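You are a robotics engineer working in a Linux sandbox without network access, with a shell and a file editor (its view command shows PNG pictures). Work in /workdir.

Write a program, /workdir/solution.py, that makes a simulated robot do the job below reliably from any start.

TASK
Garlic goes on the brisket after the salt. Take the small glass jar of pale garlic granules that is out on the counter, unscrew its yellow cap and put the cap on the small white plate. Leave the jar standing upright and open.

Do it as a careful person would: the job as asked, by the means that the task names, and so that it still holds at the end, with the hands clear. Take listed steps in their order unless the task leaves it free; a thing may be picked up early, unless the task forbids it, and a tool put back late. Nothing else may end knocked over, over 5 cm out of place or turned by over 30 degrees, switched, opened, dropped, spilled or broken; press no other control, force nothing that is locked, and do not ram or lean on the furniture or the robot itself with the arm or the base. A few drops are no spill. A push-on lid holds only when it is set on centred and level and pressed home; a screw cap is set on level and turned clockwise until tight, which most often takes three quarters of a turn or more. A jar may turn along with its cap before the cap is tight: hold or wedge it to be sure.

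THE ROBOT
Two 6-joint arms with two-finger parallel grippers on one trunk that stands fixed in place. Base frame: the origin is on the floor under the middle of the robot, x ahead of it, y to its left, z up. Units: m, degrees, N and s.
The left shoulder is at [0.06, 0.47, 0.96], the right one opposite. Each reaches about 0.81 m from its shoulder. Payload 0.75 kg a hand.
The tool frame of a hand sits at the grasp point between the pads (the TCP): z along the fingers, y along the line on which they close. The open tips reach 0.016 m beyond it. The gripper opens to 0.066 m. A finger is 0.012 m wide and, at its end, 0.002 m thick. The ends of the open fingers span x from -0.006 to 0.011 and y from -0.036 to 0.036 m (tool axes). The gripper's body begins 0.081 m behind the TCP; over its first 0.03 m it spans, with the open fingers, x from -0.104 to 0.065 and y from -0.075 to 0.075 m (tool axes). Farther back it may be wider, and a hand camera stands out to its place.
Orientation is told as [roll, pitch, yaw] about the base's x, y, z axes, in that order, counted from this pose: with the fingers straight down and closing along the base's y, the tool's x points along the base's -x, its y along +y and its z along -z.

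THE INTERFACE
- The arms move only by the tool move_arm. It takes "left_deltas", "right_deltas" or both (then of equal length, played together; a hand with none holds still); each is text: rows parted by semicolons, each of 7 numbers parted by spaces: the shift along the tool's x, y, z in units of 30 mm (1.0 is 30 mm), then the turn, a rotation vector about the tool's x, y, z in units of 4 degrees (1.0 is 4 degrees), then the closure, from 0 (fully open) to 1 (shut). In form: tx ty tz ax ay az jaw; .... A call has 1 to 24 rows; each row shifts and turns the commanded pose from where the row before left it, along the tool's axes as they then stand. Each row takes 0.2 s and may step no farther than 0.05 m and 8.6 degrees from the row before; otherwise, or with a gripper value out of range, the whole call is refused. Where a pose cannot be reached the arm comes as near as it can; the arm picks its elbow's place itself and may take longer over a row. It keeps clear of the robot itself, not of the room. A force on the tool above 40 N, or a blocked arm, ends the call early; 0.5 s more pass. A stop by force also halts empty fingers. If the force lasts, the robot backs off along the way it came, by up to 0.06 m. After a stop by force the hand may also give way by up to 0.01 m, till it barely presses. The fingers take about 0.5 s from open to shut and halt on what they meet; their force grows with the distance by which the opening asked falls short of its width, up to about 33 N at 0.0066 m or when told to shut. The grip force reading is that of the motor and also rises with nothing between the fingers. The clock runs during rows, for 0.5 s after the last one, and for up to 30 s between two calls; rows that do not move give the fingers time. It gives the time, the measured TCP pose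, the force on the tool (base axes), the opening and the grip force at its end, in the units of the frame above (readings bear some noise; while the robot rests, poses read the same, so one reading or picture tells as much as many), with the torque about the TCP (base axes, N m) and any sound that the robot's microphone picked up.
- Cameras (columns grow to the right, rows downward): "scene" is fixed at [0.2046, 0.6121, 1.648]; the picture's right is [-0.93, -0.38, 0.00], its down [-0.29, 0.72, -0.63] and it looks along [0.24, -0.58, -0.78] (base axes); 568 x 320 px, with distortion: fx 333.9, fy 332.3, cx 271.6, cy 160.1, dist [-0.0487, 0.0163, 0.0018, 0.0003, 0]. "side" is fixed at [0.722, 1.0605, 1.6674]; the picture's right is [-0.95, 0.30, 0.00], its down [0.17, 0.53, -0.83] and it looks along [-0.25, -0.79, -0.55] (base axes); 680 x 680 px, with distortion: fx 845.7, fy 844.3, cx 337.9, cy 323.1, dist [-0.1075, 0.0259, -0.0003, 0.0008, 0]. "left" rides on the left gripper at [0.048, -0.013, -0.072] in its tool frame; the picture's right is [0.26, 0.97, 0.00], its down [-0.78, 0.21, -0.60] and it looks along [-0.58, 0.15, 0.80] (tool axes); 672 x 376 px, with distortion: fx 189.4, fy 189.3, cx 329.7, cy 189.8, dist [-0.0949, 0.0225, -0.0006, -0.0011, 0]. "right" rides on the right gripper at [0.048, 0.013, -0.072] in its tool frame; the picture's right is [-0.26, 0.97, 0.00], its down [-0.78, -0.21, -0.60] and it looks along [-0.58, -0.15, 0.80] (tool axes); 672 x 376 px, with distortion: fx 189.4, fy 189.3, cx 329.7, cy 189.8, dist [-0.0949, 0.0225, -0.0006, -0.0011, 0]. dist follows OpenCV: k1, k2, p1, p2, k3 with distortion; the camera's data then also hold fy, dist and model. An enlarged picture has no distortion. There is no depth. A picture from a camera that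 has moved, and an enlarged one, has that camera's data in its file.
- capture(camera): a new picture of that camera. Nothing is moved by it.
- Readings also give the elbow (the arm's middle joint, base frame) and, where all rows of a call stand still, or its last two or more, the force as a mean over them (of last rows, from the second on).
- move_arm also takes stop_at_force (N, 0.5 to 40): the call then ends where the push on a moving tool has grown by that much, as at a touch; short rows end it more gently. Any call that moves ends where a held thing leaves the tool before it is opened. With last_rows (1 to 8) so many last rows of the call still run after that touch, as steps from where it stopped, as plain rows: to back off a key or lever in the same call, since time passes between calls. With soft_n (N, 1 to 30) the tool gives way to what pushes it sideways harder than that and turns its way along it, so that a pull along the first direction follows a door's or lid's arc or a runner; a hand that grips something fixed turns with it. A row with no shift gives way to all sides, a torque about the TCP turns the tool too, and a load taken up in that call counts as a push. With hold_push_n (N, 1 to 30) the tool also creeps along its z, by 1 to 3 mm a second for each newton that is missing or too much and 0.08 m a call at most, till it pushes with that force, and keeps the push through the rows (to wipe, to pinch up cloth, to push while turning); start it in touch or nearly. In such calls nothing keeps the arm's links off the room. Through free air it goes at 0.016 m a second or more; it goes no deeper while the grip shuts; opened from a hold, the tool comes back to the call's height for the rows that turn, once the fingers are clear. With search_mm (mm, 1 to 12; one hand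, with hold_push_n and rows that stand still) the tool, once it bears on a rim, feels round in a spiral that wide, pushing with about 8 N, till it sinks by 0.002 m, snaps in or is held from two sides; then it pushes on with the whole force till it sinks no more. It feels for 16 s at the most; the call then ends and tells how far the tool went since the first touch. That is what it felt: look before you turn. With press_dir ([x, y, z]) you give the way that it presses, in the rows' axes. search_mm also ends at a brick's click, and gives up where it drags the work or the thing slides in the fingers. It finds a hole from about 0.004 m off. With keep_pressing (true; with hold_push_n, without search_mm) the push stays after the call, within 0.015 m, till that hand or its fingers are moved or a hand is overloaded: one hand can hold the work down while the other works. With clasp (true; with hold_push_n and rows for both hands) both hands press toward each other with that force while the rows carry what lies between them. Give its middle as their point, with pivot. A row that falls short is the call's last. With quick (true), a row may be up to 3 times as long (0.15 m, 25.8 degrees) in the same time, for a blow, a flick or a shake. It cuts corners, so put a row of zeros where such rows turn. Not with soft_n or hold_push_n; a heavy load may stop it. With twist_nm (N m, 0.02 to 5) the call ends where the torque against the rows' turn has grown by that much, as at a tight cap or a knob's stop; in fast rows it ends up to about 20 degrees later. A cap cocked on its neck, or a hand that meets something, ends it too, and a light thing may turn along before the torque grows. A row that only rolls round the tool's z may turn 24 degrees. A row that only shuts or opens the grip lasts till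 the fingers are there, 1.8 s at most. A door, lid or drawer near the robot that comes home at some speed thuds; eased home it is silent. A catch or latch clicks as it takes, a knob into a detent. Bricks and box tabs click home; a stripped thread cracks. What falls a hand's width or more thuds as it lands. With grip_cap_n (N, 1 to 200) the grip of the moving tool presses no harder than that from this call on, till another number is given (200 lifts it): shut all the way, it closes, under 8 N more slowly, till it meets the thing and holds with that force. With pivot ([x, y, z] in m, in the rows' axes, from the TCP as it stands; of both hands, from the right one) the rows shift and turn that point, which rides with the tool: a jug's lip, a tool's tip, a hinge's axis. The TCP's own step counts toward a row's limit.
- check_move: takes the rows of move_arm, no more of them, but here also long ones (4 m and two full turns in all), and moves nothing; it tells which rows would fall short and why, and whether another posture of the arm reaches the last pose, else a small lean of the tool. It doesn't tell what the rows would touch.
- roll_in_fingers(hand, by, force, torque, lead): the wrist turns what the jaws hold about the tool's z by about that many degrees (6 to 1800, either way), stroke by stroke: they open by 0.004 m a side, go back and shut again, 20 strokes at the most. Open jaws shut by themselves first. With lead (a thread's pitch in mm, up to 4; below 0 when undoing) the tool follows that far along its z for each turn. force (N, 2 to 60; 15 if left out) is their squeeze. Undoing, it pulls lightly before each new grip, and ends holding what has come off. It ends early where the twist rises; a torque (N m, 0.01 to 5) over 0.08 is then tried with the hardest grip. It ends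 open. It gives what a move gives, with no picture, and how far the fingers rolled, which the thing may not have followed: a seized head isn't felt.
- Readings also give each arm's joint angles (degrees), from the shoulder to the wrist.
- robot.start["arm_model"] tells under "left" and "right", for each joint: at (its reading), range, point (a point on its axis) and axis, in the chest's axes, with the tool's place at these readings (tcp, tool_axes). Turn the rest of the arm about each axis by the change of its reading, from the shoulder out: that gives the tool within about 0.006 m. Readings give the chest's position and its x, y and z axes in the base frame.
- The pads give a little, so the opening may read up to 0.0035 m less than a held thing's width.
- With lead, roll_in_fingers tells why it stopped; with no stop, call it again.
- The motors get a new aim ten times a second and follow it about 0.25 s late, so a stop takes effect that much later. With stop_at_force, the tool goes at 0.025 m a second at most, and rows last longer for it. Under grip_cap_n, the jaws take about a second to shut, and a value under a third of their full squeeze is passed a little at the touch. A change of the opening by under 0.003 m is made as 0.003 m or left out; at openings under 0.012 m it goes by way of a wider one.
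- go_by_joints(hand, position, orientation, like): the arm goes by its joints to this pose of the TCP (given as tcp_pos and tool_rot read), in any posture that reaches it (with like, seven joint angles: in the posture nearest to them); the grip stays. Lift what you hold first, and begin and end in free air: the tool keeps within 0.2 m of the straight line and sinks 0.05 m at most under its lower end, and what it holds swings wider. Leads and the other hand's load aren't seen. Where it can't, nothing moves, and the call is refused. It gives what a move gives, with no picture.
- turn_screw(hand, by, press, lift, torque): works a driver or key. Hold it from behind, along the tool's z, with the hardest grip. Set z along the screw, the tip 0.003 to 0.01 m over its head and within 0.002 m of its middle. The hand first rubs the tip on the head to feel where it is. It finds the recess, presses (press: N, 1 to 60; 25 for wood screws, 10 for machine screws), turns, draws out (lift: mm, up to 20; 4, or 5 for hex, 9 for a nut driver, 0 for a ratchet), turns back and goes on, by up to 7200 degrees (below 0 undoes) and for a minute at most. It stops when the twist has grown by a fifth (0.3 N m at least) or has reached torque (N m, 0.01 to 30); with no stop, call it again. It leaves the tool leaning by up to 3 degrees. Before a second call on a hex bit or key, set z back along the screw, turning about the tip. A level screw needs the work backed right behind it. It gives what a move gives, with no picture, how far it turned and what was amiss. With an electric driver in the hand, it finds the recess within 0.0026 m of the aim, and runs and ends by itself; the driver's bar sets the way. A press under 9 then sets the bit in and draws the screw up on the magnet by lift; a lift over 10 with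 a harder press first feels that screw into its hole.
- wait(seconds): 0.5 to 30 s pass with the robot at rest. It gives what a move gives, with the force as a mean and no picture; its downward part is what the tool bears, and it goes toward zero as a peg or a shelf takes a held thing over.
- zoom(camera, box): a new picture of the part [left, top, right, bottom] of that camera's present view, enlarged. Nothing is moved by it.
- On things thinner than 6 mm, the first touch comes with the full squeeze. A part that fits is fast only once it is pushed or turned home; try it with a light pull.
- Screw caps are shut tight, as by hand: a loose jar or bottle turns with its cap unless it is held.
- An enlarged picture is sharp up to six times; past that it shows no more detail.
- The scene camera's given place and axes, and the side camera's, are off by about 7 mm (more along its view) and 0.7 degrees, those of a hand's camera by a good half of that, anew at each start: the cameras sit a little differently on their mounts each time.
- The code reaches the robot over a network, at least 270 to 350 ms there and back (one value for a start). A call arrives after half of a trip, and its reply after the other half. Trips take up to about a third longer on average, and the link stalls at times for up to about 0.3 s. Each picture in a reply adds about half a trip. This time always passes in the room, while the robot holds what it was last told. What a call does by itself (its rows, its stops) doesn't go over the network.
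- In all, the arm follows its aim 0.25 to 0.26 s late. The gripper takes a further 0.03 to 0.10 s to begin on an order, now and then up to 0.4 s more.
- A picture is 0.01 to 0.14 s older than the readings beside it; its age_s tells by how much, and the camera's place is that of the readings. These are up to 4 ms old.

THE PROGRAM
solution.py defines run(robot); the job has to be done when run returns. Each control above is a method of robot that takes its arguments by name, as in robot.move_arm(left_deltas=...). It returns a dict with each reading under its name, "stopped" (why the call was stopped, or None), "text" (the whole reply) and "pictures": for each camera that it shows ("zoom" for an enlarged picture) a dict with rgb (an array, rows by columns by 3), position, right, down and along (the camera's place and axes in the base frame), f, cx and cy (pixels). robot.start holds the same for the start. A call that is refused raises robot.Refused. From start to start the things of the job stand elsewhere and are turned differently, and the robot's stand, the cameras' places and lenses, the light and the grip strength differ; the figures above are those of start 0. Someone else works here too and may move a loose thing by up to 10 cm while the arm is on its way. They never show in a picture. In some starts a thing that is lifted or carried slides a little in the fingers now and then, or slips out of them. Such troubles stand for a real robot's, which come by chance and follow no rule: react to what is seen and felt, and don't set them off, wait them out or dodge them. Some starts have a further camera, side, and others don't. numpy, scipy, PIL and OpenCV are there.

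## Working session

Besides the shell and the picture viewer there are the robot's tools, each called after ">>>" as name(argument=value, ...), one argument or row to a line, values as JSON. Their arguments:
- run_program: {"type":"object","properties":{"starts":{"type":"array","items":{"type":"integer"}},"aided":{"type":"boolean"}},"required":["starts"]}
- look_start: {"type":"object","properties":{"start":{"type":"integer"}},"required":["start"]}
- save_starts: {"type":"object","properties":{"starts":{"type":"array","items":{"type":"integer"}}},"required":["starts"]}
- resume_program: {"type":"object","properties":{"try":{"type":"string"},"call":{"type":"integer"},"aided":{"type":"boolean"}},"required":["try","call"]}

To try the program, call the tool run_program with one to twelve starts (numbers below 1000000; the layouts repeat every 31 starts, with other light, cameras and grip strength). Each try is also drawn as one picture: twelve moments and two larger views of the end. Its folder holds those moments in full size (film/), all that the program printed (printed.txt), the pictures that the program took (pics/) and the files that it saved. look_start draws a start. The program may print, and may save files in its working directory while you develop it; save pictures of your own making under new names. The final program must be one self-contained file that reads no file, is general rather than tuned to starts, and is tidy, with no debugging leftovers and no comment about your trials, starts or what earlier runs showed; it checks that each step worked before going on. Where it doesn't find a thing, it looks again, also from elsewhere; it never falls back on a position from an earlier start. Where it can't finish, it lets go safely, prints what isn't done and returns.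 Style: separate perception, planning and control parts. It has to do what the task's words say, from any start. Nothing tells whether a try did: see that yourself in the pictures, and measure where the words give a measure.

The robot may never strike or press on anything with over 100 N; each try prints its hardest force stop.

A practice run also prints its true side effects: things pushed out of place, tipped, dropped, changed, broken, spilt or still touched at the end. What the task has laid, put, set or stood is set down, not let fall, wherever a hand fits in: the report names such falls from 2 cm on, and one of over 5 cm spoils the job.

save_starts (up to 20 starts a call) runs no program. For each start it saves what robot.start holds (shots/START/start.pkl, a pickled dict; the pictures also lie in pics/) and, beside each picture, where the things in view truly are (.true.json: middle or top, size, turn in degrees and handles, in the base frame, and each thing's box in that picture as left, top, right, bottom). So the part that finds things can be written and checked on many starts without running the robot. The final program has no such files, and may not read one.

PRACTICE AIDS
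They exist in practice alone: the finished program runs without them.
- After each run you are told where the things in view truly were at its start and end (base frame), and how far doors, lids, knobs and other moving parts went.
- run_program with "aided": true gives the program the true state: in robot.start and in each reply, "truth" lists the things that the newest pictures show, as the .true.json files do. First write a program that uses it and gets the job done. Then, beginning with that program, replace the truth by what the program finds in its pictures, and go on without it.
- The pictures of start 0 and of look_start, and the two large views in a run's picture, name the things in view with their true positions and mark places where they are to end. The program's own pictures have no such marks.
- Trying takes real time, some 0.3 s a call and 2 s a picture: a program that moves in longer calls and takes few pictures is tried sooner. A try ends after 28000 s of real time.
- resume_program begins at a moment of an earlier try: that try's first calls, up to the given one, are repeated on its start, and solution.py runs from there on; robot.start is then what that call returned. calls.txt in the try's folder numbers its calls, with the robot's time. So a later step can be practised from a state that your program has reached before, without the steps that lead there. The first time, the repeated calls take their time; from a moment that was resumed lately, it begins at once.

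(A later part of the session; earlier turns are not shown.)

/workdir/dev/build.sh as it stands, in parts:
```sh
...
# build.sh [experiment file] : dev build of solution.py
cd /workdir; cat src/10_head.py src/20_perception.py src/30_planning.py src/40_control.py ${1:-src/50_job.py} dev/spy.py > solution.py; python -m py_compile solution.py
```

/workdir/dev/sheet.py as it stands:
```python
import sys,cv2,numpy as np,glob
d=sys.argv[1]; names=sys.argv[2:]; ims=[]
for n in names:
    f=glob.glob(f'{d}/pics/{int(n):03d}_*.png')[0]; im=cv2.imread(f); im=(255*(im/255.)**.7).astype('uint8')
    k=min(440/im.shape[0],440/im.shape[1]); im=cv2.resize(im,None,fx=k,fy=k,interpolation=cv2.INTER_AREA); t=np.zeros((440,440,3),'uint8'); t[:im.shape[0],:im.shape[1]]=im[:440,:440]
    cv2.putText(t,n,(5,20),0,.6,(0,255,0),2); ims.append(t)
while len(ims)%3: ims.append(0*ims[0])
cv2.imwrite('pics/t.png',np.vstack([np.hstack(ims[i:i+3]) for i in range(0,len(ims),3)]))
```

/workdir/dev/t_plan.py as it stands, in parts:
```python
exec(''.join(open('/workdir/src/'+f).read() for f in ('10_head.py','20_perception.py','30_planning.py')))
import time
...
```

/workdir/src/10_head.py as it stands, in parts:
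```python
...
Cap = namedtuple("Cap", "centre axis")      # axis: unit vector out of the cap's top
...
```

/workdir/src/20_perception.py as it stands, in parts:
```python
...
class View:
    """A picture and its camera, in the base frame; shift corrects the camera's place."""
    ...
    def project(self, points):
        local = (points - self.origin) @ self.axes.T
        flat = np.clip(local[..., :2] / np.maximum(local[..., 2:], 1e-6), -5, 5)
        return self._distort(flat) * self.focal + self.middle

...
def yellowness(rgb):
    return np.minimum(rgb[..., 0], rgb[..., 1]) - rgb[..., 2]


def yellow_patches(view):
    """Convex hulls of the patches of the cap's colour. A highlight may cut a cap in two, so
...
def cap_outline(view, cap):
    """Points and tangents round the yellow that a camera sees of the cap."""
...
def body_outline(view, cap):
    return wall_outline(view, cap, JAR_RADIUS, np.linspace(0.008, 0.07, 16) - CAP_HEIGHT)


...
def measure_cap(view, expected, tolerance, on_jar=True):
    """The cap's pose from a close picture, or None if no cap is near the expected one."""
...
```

>>> run_program(
  starts=[5,6],
  aided=true,
)

```text
start 5: the program ran to its end; ended at 117 s after 72 calls; force stops 1, the hardest at 40 N; side effects: garlic is still touched; garlic/cap is still touched; picture: runs/007_start5/film.png
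truly, at the start (base frame, m): spice jar middle [0.391, -0.093, 0.96], turned -34.0 degrees; side plate middle [0.389, 0.172, 0.92], turned 12.0 degrees; lid middle [0.391, -0.093, 1.004], turned -34.0 degrees; paper towel on the roll middle [0.639, -0.383, 1.067], its own corners [[0.706, -0.399, 0.93], [0.707, -0.398, 1.201], [0.648, -0.315, 1.204], [0.653, -0.314, 0.933]], 3% lying open; paper towel on the roll middle [0.659, -0.343, 1.066], its own corners [[0.583, -0.379, 0.93], [0.563, -0.358, 1.2], [0.707, -0.398, 1.201], [0.707, -0.399, 0.93]], 5% lying open; roll of paper towels middle [0.658, -0.37, 1.069], turned -90.0 degrees; wooden towel holder middle [0.658, -0.37, 1.089], turned -65.0 degrees; pepper lid middle [0.702, -0.166, 1.039], turned -125.0 degrees; jar of black pepper middle [0.702, -0.166, 0.977], turned -125.0 degrees
truly, at the end (base frame, m): spice jar middle [0.348, 0.022, 0.963], turned -18.0 degrees; side plate middle [0.389, 0.172, 0.92], turned 12.0 degrees; lid middle [0.332, 0.051, 1.057], turned -73.0 degrees; jar of black pepper middle [0.702, -0.166, 0.977], turned -125.0 degrees; pepper lid middle [0.702, -0.166, 1.039], turned -125.0 degrees
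truly, parts that move: tap lever turns from 0 (shut) to 40 (open) degrees: -0 at the start, -0 to -0 on the way, -0 at the end; mixer tap spout turns from 0 (shut) to 60 (open) degrees: 0 at the start, 0 to 0 on the way, 0 at the end

start 6: the program ran to its end; ended at 117 s after 73 calls; force stops 1, the hardest at 40 N; side effects: garlic was pushed out of place; garlic is still touched; garlic/cap is still touched; picture: runs/007_start6/film.png
truly, at the start (base frame, m): spice jar middle [0.538, -0.124, 0.96], turned 38.0 degrees; side plate middle [0.476, 0.076, 0.92], turned -58.0 degrees; lid middle [0.538, -0.124, 1.004], turned 38.0 degrees
truly, at the end (base frame, m): spice jar middle [0.391, -0.044, 0.962], turned 51.0 degrees; side plate middle [0.476, 0.076, 0.92], turned -58.0 degrees; lid middle [0.358, 0.017, 1.038], turned -3.0 degrees; jar of black pepper middle [0.752, -0.216, 0.977], turned -125.0 degrees; pepper lid middle [0.752, -0.216, 1.039], turned -125.0 degrees
truly, parts that move: tap lever turns from 0 (shut) to 40 (open) degrees: -0 at the start, -0 to -0 on the way, -0 at the end
```

```bash
cd /workdir; for s in 5 6; do echo == $s; grep -E -A1 "seen|held|STROKE|station|STOPPED|SOUND|Error|hold_push" runs/007_start$s/log.txt | grep -vE "^--|^#[0-9]* (zoom|move_arm \{'(left|right)_deltas': [0-9]*\})" | cut -c1-260; done
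```

```text
== 5
seen (array([ 0.0028, -0.0017,  0.0046]), array([ 0.0051, -0.0049,  1.    ]))
seen (array([ 0.0004, -0.0003, -0.0012]), array([ 0.0077, -0.0012,  1.    ]))
seen (array([ 0.0001, -0.0004, -0.0008]), array([ 0.0021, -0.0003,  1.    ]))
held Cap(centre=array([-0.039 ,  0.0008, -0.0116]), axis=array([-0.9649,  0.002 , -0.2626]))
station Station(foot=array([0.35, 0.02, 0.91]), axis=array([-0.0566,  0.0879,  0.9945])) [ 0.0023 -0.0016  0.0016]
held Cap(centre=array([-0.0386,  0.0009, -0.0113]), axis=array([-0.9655,  0.0057, -0.2605]))
#23 move_arm {'right_deltas': 15, 'hold_push_n': 3, 'press_dir': [np.float64(0.9568135840576073), np.float64(0.10654271056520381), np.float64(0.2704744279747258)]} t=40.4
      r [0.3515, 0.0267, 0.9662] [-21.5, -74.5, 57.6] F[0.5, -1.2, 7.2] T[-0.04, 0.41, 0.25] gap 0.0409 33.1 q[71, 24, 0, 106, -119, 40, 131]
seen top (array([ 0.0072, -0.0093,  0.0054]), array([-0.1016,  0.0864,  0.9911]), Cap(centre=array([-0.0027,  0.0939,  0.0984]), axis=array([-0.0086, -0.031 , -0.9995])))
seen top (array([-0.003 , -0.0012, -0.0022]), array([-0.0962,  0.1292,  0.9869]), Cap(centre=array([-0.0002, -0.001 ,  0.0503]), axis=array([ 0.0323, -0.0327, -0.9989])))
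seen top (array([-0.0023, -0.0004, -0.001 ]), array([-0.0551,  0.0909,  0.9943]), Cap(centre=array([0.0008, 0.0007, 0.0089]), axis=array([ 0.0405,  0.0384, -0.9984])))
#36 move_arm {'left_deltas': 14, 'hold_push_n': 3, 'press_dir': [0, 0, -1]} t=62.2
      l [0.3449, 0.0174, 1.0193] [3.4, -3.7, -103.6] F[-0.6, -1.0, -2.5] T[-0.07, 0.0, -0.1] gap 0.0375 32.1 q[58, 35, 0, 46, 0, 94, -46]
STROKE 0 rise 0.0014516853034755575 holder [-0.0035  0.0028  0.0007] gap 0.0375 0.0398
   truth {'spice jar': ([0.348, 0.023, 0.962], 2, -17.0), 'side plate': ([0.389, 0.172, 0.92], 0, 12.0), 'lid': ([0.347, 0.025, 1.007], 2, 53.0)}
seen top (array([-0.003 , -0.0023, -0.0002]), array([0.005 , 0.0574, 0.9983]), Cap(centre=array([-0.0012,  0.0024,  0.0076]), axis=array([ 0.0626,  0.0312, -0.9975])))
#45 move_arm {'left_deltas': 14, 'hold_push_n': 3, 'press_dir': [0, 0, -1]} t=77.9
      l [0.3478, 0.0172, 1.0196] [-0.5, -2.3, -103.5] F[-4.4, 5.9, -2.6] T[-0.05, 0.06, -0.05] gap 0.0375 32.2 q[57, 41, 0, 36, 2, 102, -46] STOPPED stopped in row 14 (left hand): the force on the tool passed its limit at 40 N (the readings are from after the 
STROKE 1 rise 0.0015851376659505934 holder [-0.0024  0.0015  0.0003] gap 0.0375 0.04
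   truth {'spice jar': ([0.348, 0.023, 0.961], 1, -18.0), 'side plate': ([0.389, 0.172, 0.92], 0, 12.0), 'lid': ([0.349, 0.024, 1.007], 1, 130.0)}
seen top (array([-0.0019,  0.0004,  0.0008]), array([0.0208, 0.0407, 0.999 ]), Cap(centre=array([ 0.0026, -0.0009,  0.0059]), axis=array([ 0.0123,  0.0137, -0.9998])))
#56 move_arm {'left_deltas': 14, 'hold_push_n': 3, 'press_dir': [0, 0, -1]} t=95.4
      l [0.3455, 0.0172, 1.0202] [-1.4, -1.9, -104.5] F[-3.4, 5.2, -5.5] T[-0.27, -0.36, -0.04] gap 0.038 32.6 q[57, 42, 0, 34, 2, 104, -47]
STROKE 2 rise 0.0016484497857958426 holder [-0.0016  0.0016  0.0026] gap 0.038 0.0396
   truth {'spice jar': ([0.346, 0.024, 0.963], 1, -18.0), 'side plate': ([0.389, 0.172, 0.92], 0, 12.0), 'lid': ([0.347, 0.024, 1.01], 1, -152.0)}
seen top (array([ 0.0017, -0.001 ,  0.0015]), array([0.0357, 0.0421, 0.9985]), Cap(centre=array([0.0046, 0.0007, 0.0094]), axis=array([ 0.0202,  0.0006, -0.9998])))
#67 move_arm {'left_deltas': 14, 'hold_push_n': 3, 'press_dir': [0, 0, -1]} t=113.2
      l [0.3464, 0.0176, 1.049] [-1.5, -2.9, -104.6] F[-5.0, 8.3, -2.9] T[-0.39, -0.29, -0.01] gap 0.0377 33.3 q[56, 49, 0, 14, 4, 116, -47]
STROKE 3 rise 0.027448700782410324 holder [-0.0005  0.0012  0.0025] gap 0.0377 0.0396
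   truth {'spice jar': ([0.348, 0.022, 0.963], 1, -18.0), 'side plate': ([0.389, 0.172, 0.92], 0, 12.0), 'lid': ([0.347, 0.026, 1.037], 3, -74.0)}
== 6
seen (array([-0.0061,  0.0129,  0.0064]), array([ 0.0003, -0.0235,  0.9997]))
seen (array([ 0.001 , -0.0006, -0.0012]), array([-0.002 , -0.0235,  0.9997]))
seen (array([-0.0011, -0.0008, -0.0091]), array([-0.0437, -0.0289,  0.9986]))
held None
station Station(foot=array([ 0.41 , -0.085,  0.91 ]), axis=array([-0.2254,  0.3575,  0.9063])) [-0.0021  0.0142 -0.0038]
held None
#24 move_arm {'right_deltas': 15, 'hold_push_n': 3, 'press_dir': [np.float64(0.8829475928589269), np.float64(0.42409023166018434), np.float64(0.20137284741254946)]} t=41.2
      r [0.397, -0.0481, 0.9634] [-66.7, -62.1, 90.2] F[-3.4, -9.6, 7.0] T[-0.14, 0.08, 0.14] gap 0.04 32.8 q[66, 23, 0, 112, -117, 52, 114]
seen top (array([0.0094, 0.0012, 0.0005]), array([-0.218 ,  0.3766,  0.9004]), Cap(centre=array([0.018 , 0.0804, 0.1308]), axis=array([ 0.0386, -0.0156, -0.9991])))
seen top (array([ 0.0001, -0.0022, -0.0012]), array([-0.2018,  0.4114,  0.8889]), Cap(centre=array([0.0007, 0.0048, 0.0424]), axis=array([ 0.0271, -0.0362, -0.999 ])))
seen top (array([-0.0014, -0.0021, -0.0004]), array([-0.2158,  0.3716,  0.903 ]), Cap(centre=array([0.0005, 0.0009, 0.0091]), axis=array([ 0.0002,  0.0481, -0.9988])))
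#39 move_arm {'left_deltas': 14, 'hold_push_n': 3, 'press_dir': [0, 0, -1]} t=65.5
      l [0.3852, -0.0263, 1.0063] [18.1, -12.9, -115.9] F[18.6, -28.8, -3.6] T[-0.02, -0.06, 0.07] gap 0.0381 32.8 q[56, 34, 0, 52, 2, 71, -58]
STROKE 0 rise 0.001280048437496725 holder [-0.0093  0.0089  0.0003] gap 0.0381 0.04
   truth {'spice jar': ([0.393, -0.047, 0.962], 25, 50.0), 'side plate': ([0.476, 0.076, 0.92], 0, -58.0), 'lid': ([0.385, -0.029, 1.003], 25, 133.0)}
seen top (array([-0.0024,  0.0044,  0.0014]), array([-0.1883,  0.3672,  0.9109]), Cap(centre=array([-0.0001, -0.0028,  0.0029]), axis=array([ 0.0274,  0.0013, -0.9996])))
#52 move_arm {'left_deltas': 14, 'hold_push_n': 3, 'press_dir': [0, 0, -1]} t=84.0
      l [0.3846, -0.0262, 1.0035] [20.0, -10.7, -126.8] F[-8.0, 11.0, -6.1] T[-0.03, -0.16, 0.11] gap 0.0381 33.2 q[56, 34, 0, 53, 3, 70, -70] STOPPED stopped in row 11 (left hand): the force on the tool passed its limit at 40 N (the readings are from after th
STROKE 1 rise 0.0006703324164574618 holder [-0.0058  0.0056  0.0007] gap 0.0381 0.04
   truth {'spice jar': ([0.393, -0.045, 0.962], 26, 50.0), 'side plate': ([0.476, 0.076, 0.92], 0, -58.0), 'lid': ([0.385, -0.027, 1.004], 26, -161.0)}
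seen top (array([-0.0054,  0.005 ,  0.0008]), array([-0.19  ,  0.3618,  0.9127]), Cap(centre=array([-0.0018, -0.0035,  0.0045]), axis=array([-0.0078,  0.0054, -1.    ])))
#60 move_arm {'left_deltas': 14, 'hold_push_n': 3, 'press_dir': [0, 0, -1]} t=98.1
      l [0.378, -0.017, 1.011] [17.7, -13.5, -116.4] F[15.7, -24.8, -11.9] T[-0.82, -0.59, 0.03] gap 0.0375 32.8 q[56, 32, 0, 56, 3, 70, -59]
STROKE 2 rise 0.0010934880374513726 holder [-0.0067  0.0068  0.0018] gap 0.0375 0.04
   truth {'spice jar': ([0.386, -0.039, 0.964], 25, 51.0), 'side plate': ([0.476, 0.076, 0.92], 0, -58.0), 'lid': ([0.378, -0.021, 1.007], 24, -85.0)}
seen top (array([0.    , 0.0016, 0.0012]), array([-0.1717,  0.3609,  0.9167]), Cap(centre=array([ 0.0005, -0.001 ,  0.0075]), axis=array([ 0.0251, -0.0041, -0.9997])))
#68 move_arm {'left_deltas': 14, 'hold_push_n': 3, 'press_dir': [0, 0, -1]} t=112.6
      l [0.3772, -0.0138, 1.0209] [16.2, -14.1, -116.4] F[3.4, -6.2, -4.3] T[-0.3, -0.12, -0.02] gap 0.0375 33.0 q[55, 32, 0, 54, 4, 73, -60]
STROKE 3 rise 0.015482978232934002 holder [-0.0024  0.0022  0.0001] gap 0.0375 0.04
   truth {'spice jar': ([0.39, -0.043, 0.962], 26, 51.0), 'side plate': ([0.476, 0.076, 0.92], 0, -58.0), 'lid': ([0.378, -0.016, 1.017], 22, -4.0)}
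```

```bash
cd /workdir; for s in 5 6; do echo == $s;  cut -c1-200 runs/007_start$s/log.txt | sed -n '/^station/,/left_deltas/p' | grep -v "^#.*move"; done; python dev/sheet.py runs/007_start6 $(ls runs/007_start6/pics | grep png | cut -c1-3 | sed -n '6,9p;17,20p;22,25p')
```

```text
== 5
station Station(foot=array([0.35, 0.02, 0.91]), axis=array([-0.0566,  0.0879,  0.9945])) [ 0.0023 -0.0016  0.0016]
      r [0.3892, -0.0862, 1.0053] [-3.3, -73.0, 31.2] F[-1.0, 0.7, -11.3] T[0.0, -0.33, -0.21] gap 0.0409 32.5 q[62, 8, 0, 120, -116, 36, 131]
      r [0.3887, -0.0881, 1.0252] [1.3, -74.5, 26.7] F[-0.4, 2.4, -10.1] T[0.06, -0.16, -0.28] gap 0.0409 33.4 q[61, 5, 0, 120, -115, 36, 130]
      r [0.3547, 0.014, 1.0428] [2.6, -76.6, 34.3] F[-4.8, -12.1, -0.9] T[0.11, -0.02, -0.34] gap 0.0409 32.9 q[69, 14, 0, 105, -111, 34, 124]
      r [0.3538, 0.0197, 1.0262] [-0.1, -74.9, 37.3] F[-4.2, -12.9, -0.5] T[-0.02, -0.19, -0.08] gap 0.0409 32.7 q[69, 16, 0, 104, -110, 33, 123]
   truth {'spice jar': ([0.356, 0.018, 1.021], 0, -24.0), 'side plate': ([0.389, 0.172, 0.92], 0, 12.0), 'lid': ([0.355, 0.018, 1.066], 0, -24.0)}
#18 zoom {'camera': 'right', 'box': [156, 3, 528, 376]} t=None
held Cap(centre=array([-0.0386,  0.0009, -0.0113]), axis=array([-0.9655,  0.0057, -0.2605]))
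      r [0.3533, 0.022, 0.984] [2.9, -74.8, 34.4] F[1.6, 3.1, 4.0] T[-0.13, 0.37, 0.22] gap 0.0409 33.5 q[70, 21, 0, 107, -120, 36, 135]
      r [0.3523, 0.0198, 0.9795] [0.9, -74.9, 36.6] F[0.4, 2.1, 5.1] T[-0.12, 0.41, 0.25] gap 0.0409 33.0 q[70, 21, 0, 108, -121, 37, 136]
      r [0.3512, 0.0188, 0.9739] [-21.3, -72.6, 57.4] F[-3.1, -12.8, 1.2] T[-0.03, 0.1, 0.24] gap 0.0409 32.6 q[70, 22, 0, 107, -116, 38, 126]
      r [0.3503, 0.0225, 0.9782] [-21.5, -73.1, 57.6] F[-3.5, -13.3, 0.8] T[-0.12, 0.24, 0.37] gap 0.0409 33.4 q[71, 22, 0, 106, -115, 38, 126]
      r [0.3515, 0.0267, 0.9662] [-21.5, -74.5, 57.6] F[0.5, -1.2, 7.2] T[-0.04, 0.41, 0.25] gap 0.0409 33.1 q[71, 24, 0, 106, -119, 40, 131]
   truth {'spice jar': ([0.354, 0.024, 0.961], 6, -25.0), 'side plate': ([0.389, 0.172, 0.92], 0, 12.0), 'lid': ([0.351, 0.027, 1.006], 6, -25.0)}
#24 capture {'camera': 'side'} t=None
== 6
station Station(foot=array([ 0.41 , -0.085,  0.91 ]), axis=array([-0.2254,  0.3575,  0.9063])) [-0.0021  0.0142 -0.0038]
      r [0.5356, -0.1131, 0.9917] [-2.7, -75.6, 16.2] F[-0.8, -0.6, -10.9] T[-0.07, -0.33, -0.25] gap 0.04 33.6 q[47, 24, 0, 100, -115, 36, 128]
      r [0.5343, -0.1132, 1.0187] [6.0, -77.4, 8.0] F[-0.4, 0.8, -11.6] T[-0.08, -0.32, -0.28] gap 0.04 33.1 q[47, 21, 0, 100, -114, 36, 128]
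      r [0.4094, -0.0674, 1.0284] [-0.5, -76.1, 27.4] F[10.3, 14.5, -5.3] T[-0.05, 0.35, 0.28] gap 0.04 32.8 q[61, 10, 0, 114, -115, 37, 129]
      r [0.4075, -0.0696, 1.0239] [0.5, -75.4, 26.3] F[7.7, 14.2, -7.0] T[0.09, -0.22, -0.32] gap 0.04 32.9 q[61, 10, 0, 114, -115, 36, 129]
   truth {'spice jar': ([0.411, -0.076, 1.021], 3, 52.0), 'side plate': ([0.476, 0.076, 0.92], 0, -58.0), 'lid': ([0.412, -0.075, 1.066], 3, 52.0)}
#19 zoom {'camera': 'right', 'box': [135, 2, 509, 376]} t=None
held None
      r [0.4063, -0.0681, 0.9921] [5.5, -76.0, 22.1] F[0.8, 2.0, 5.9] T[-0.06, 0.43, 0.18] gap 0.04 33.5 q[61, 14, 0, 117, -123, 39, 141]
      r [0.4083, -0.0694, 0.9749] [-0.4, -75.0, 27.5] F[1.4, 2.2, 6.1] T[-0.06, 0.38, 0.23] gap 0.04 32.7 q[61, 16, 0, 117, -124, 40, 141]
      r [0.3975, -0.0542, 0.9703] [-63.5, -61.8, 87.6] F[-3.8, -13.4, 3.6] T[-0.07, 0.32, 0.39] gap 0.04 32.8 q[66, 21, 0, 113, -116, 49, 112]
      r [0.396, -0.0502, 0.9745] [-64.6, -62.0, 88.4] F[-4.3, -12.9, 3.6] T[-0.08, 0.32, 0.32] gap 0.04 32.8 q[66, 21, 0, 112, -115, 50, 112]
      r [0.397, -0.0481, 0.9634] [-66.7, -62.1, 90.2] F[-3.4, -9.6, 7.0] T[-0.14, 0.08, 0.14] gap 0.04 32.8 q[66, 23, 0, 112, -117, 52, 114]
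   truth {'spice jar': ([0.401, -0.056, 0.962], 27, 49.0), 'side plate': ([0.476, 0.076, 0.92], 0, -58.0), 'lid': ([0.393, -0.038, 1.001], 27, 49.0)}
#25 capture {'camera': 'side'} t=None
```

View /workdir/pics/t.png

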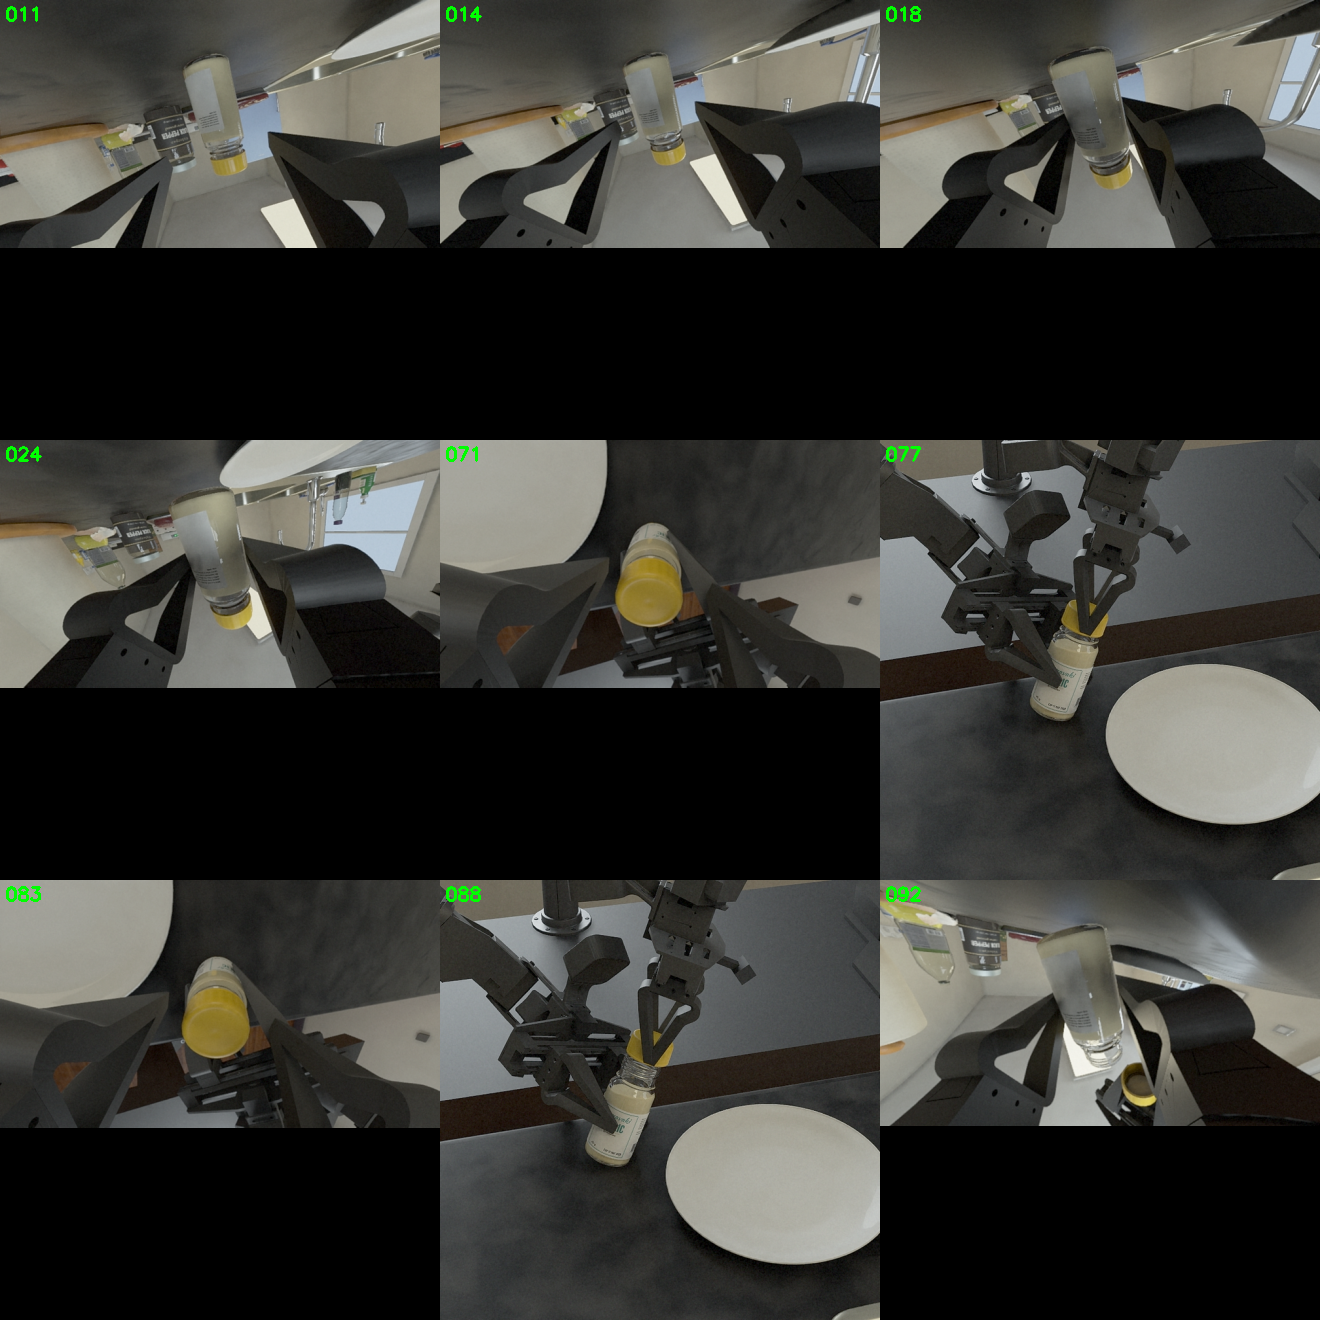

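```bash
cd /workdir; cat > dev/kept.py <<'E'
import sys,glob,pickle,time
exec(''.join(open('/workdir/src/'+f).read() for f in ('10_head.py','20_perception.py','30_planning.py')))
np.set_printoptions(suppress=True,precision=1,linewidth=200)
def mkview(d):
    v=View.__new__(View); v.__dict__.update(d['View']); v.rgb=v.rgb.astype('f4'); return v
def load(pat,tag):
    out=[]
    for f in sorted(glob.glob(f'/workdir/runs/{pat}/kept.pkl')):
        for i,(t,x) in enumerate(pickle.load(open(f,'rb'))):
            if t==tag: out.append((f.split('/')[-2]+':%d'%i,mkview(x[0]),*x[1:]))
    return out
def tile(v,cap,name,draw=True,size=260,span=0.075,at=0.035,extra=None):
    c=cap.centre-at*cap.axis; px=v.project(c); half=v.focal[0]*span/((c-v.origin)@v.axes[2]); k=size/2/half
    M=np.array([[k,0,size/2-k*px[0]],[0,k,size/2-k*px[1]]])
    im=cv2.warpAffine((255*(v.rgb[:,:,::-1]/255)**.7).astype('uint8'),M,(size,size),flags=cv2.INTER_CUBIC)
    if draw:
        for P in [cap_outline(v,cap)[0],body_outline(v,cap)[0]]+(extra or []):
            for u,w in (v.project(P)-px)*k+size/2: cv2.circle(im,(int(u*8),int(w*8)),6,(0,0,255),-1,cv2.LINE_AA,3)
    cv2.putText(im,name,(2,14),0,.45,(0,255,0),1); return im
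def sheet(ims,n=5):
    ims=list(ims)
    while len(ims)%n: ims.append(0*ims[0])
    cv2.imwrite('/workdir/pics/t.png',np.vstack([np.hstack(ims[i:i+n]) for i in range(0,len(ims),n)]))
E
cat > dev/t_hold.py <<'E'
exec(open('/workdir/dev/kept.py').read())
ims=[]
for name,v,exp,old,pose in load(sys.argv[1],'hold'):
    exp=Cap(*exp); new=measure_cap(v,exp,0.1)
    ims.append(tile(v,new or exp,name[4:]+('' if new else ' NONE'),size=220))
sheet(ims,6)
E
python dev/t_hold.py '00[67]*'
```

```text
(no output)
```

View /workdir/pics/t.png

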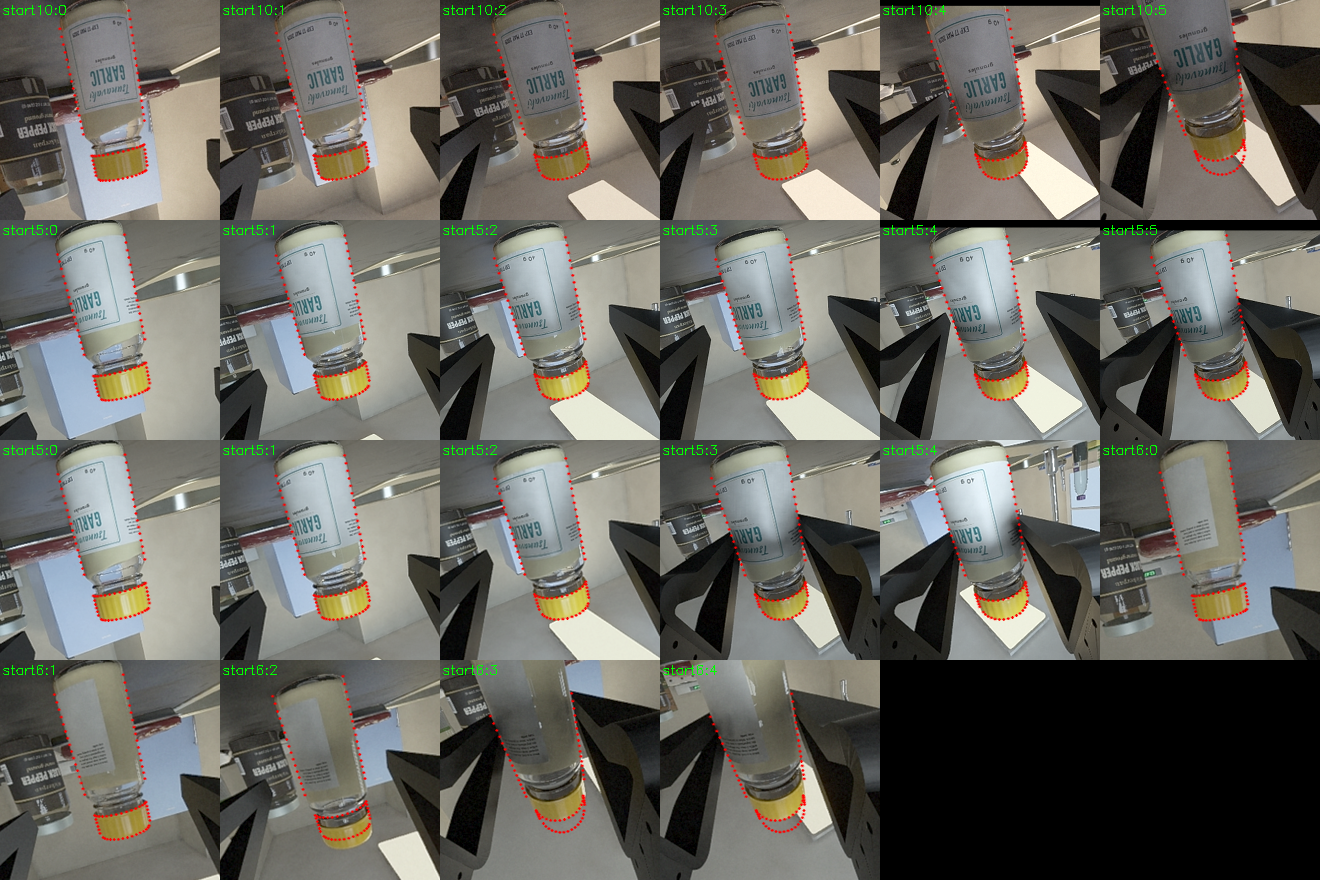

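```bash
cd /workdir; cat > dev/t_col.py <<'E'
exec(open('/workdir/dev/kept.py').read())
ims=[]
L=load('00[67]*','hold')
for name,v,exp,old,pose in [L[i] for i in (5,19,20,21,15)]:
    exp=Cap(*exp); ims.append([]); rgb=v.rgb
    ims[-1].append(tile(v,exp,name,False,260,0.04,0.01))
    s=cv2.GaussianBlur(rgb,(0,0),1)
    for m in (yellowness(s)*3, 300*yellowness(s)/(s[...,0]+15)):
        v.rgb=np.dstack([m.clip(0,255)]*3); v.rgb=255*(v.rgb/255)**(1/.7); ims[-1].append(tile(v,exp,name,False,260,0.04,0.01))
    v.rgb=rgb; q=rgb.copy()
    for p in yellow_patches(v): cv2.polylines(q,[p.hull],True,(255,0,0),1)
    v.rgb=q; ims[-1].append(tile(v,exp,name,False,260,0.04,0.01))
sheet([i[k] for k in range(4) for i in ims],5)
E
python dev/t_col.py
```

```text
(no output)
```

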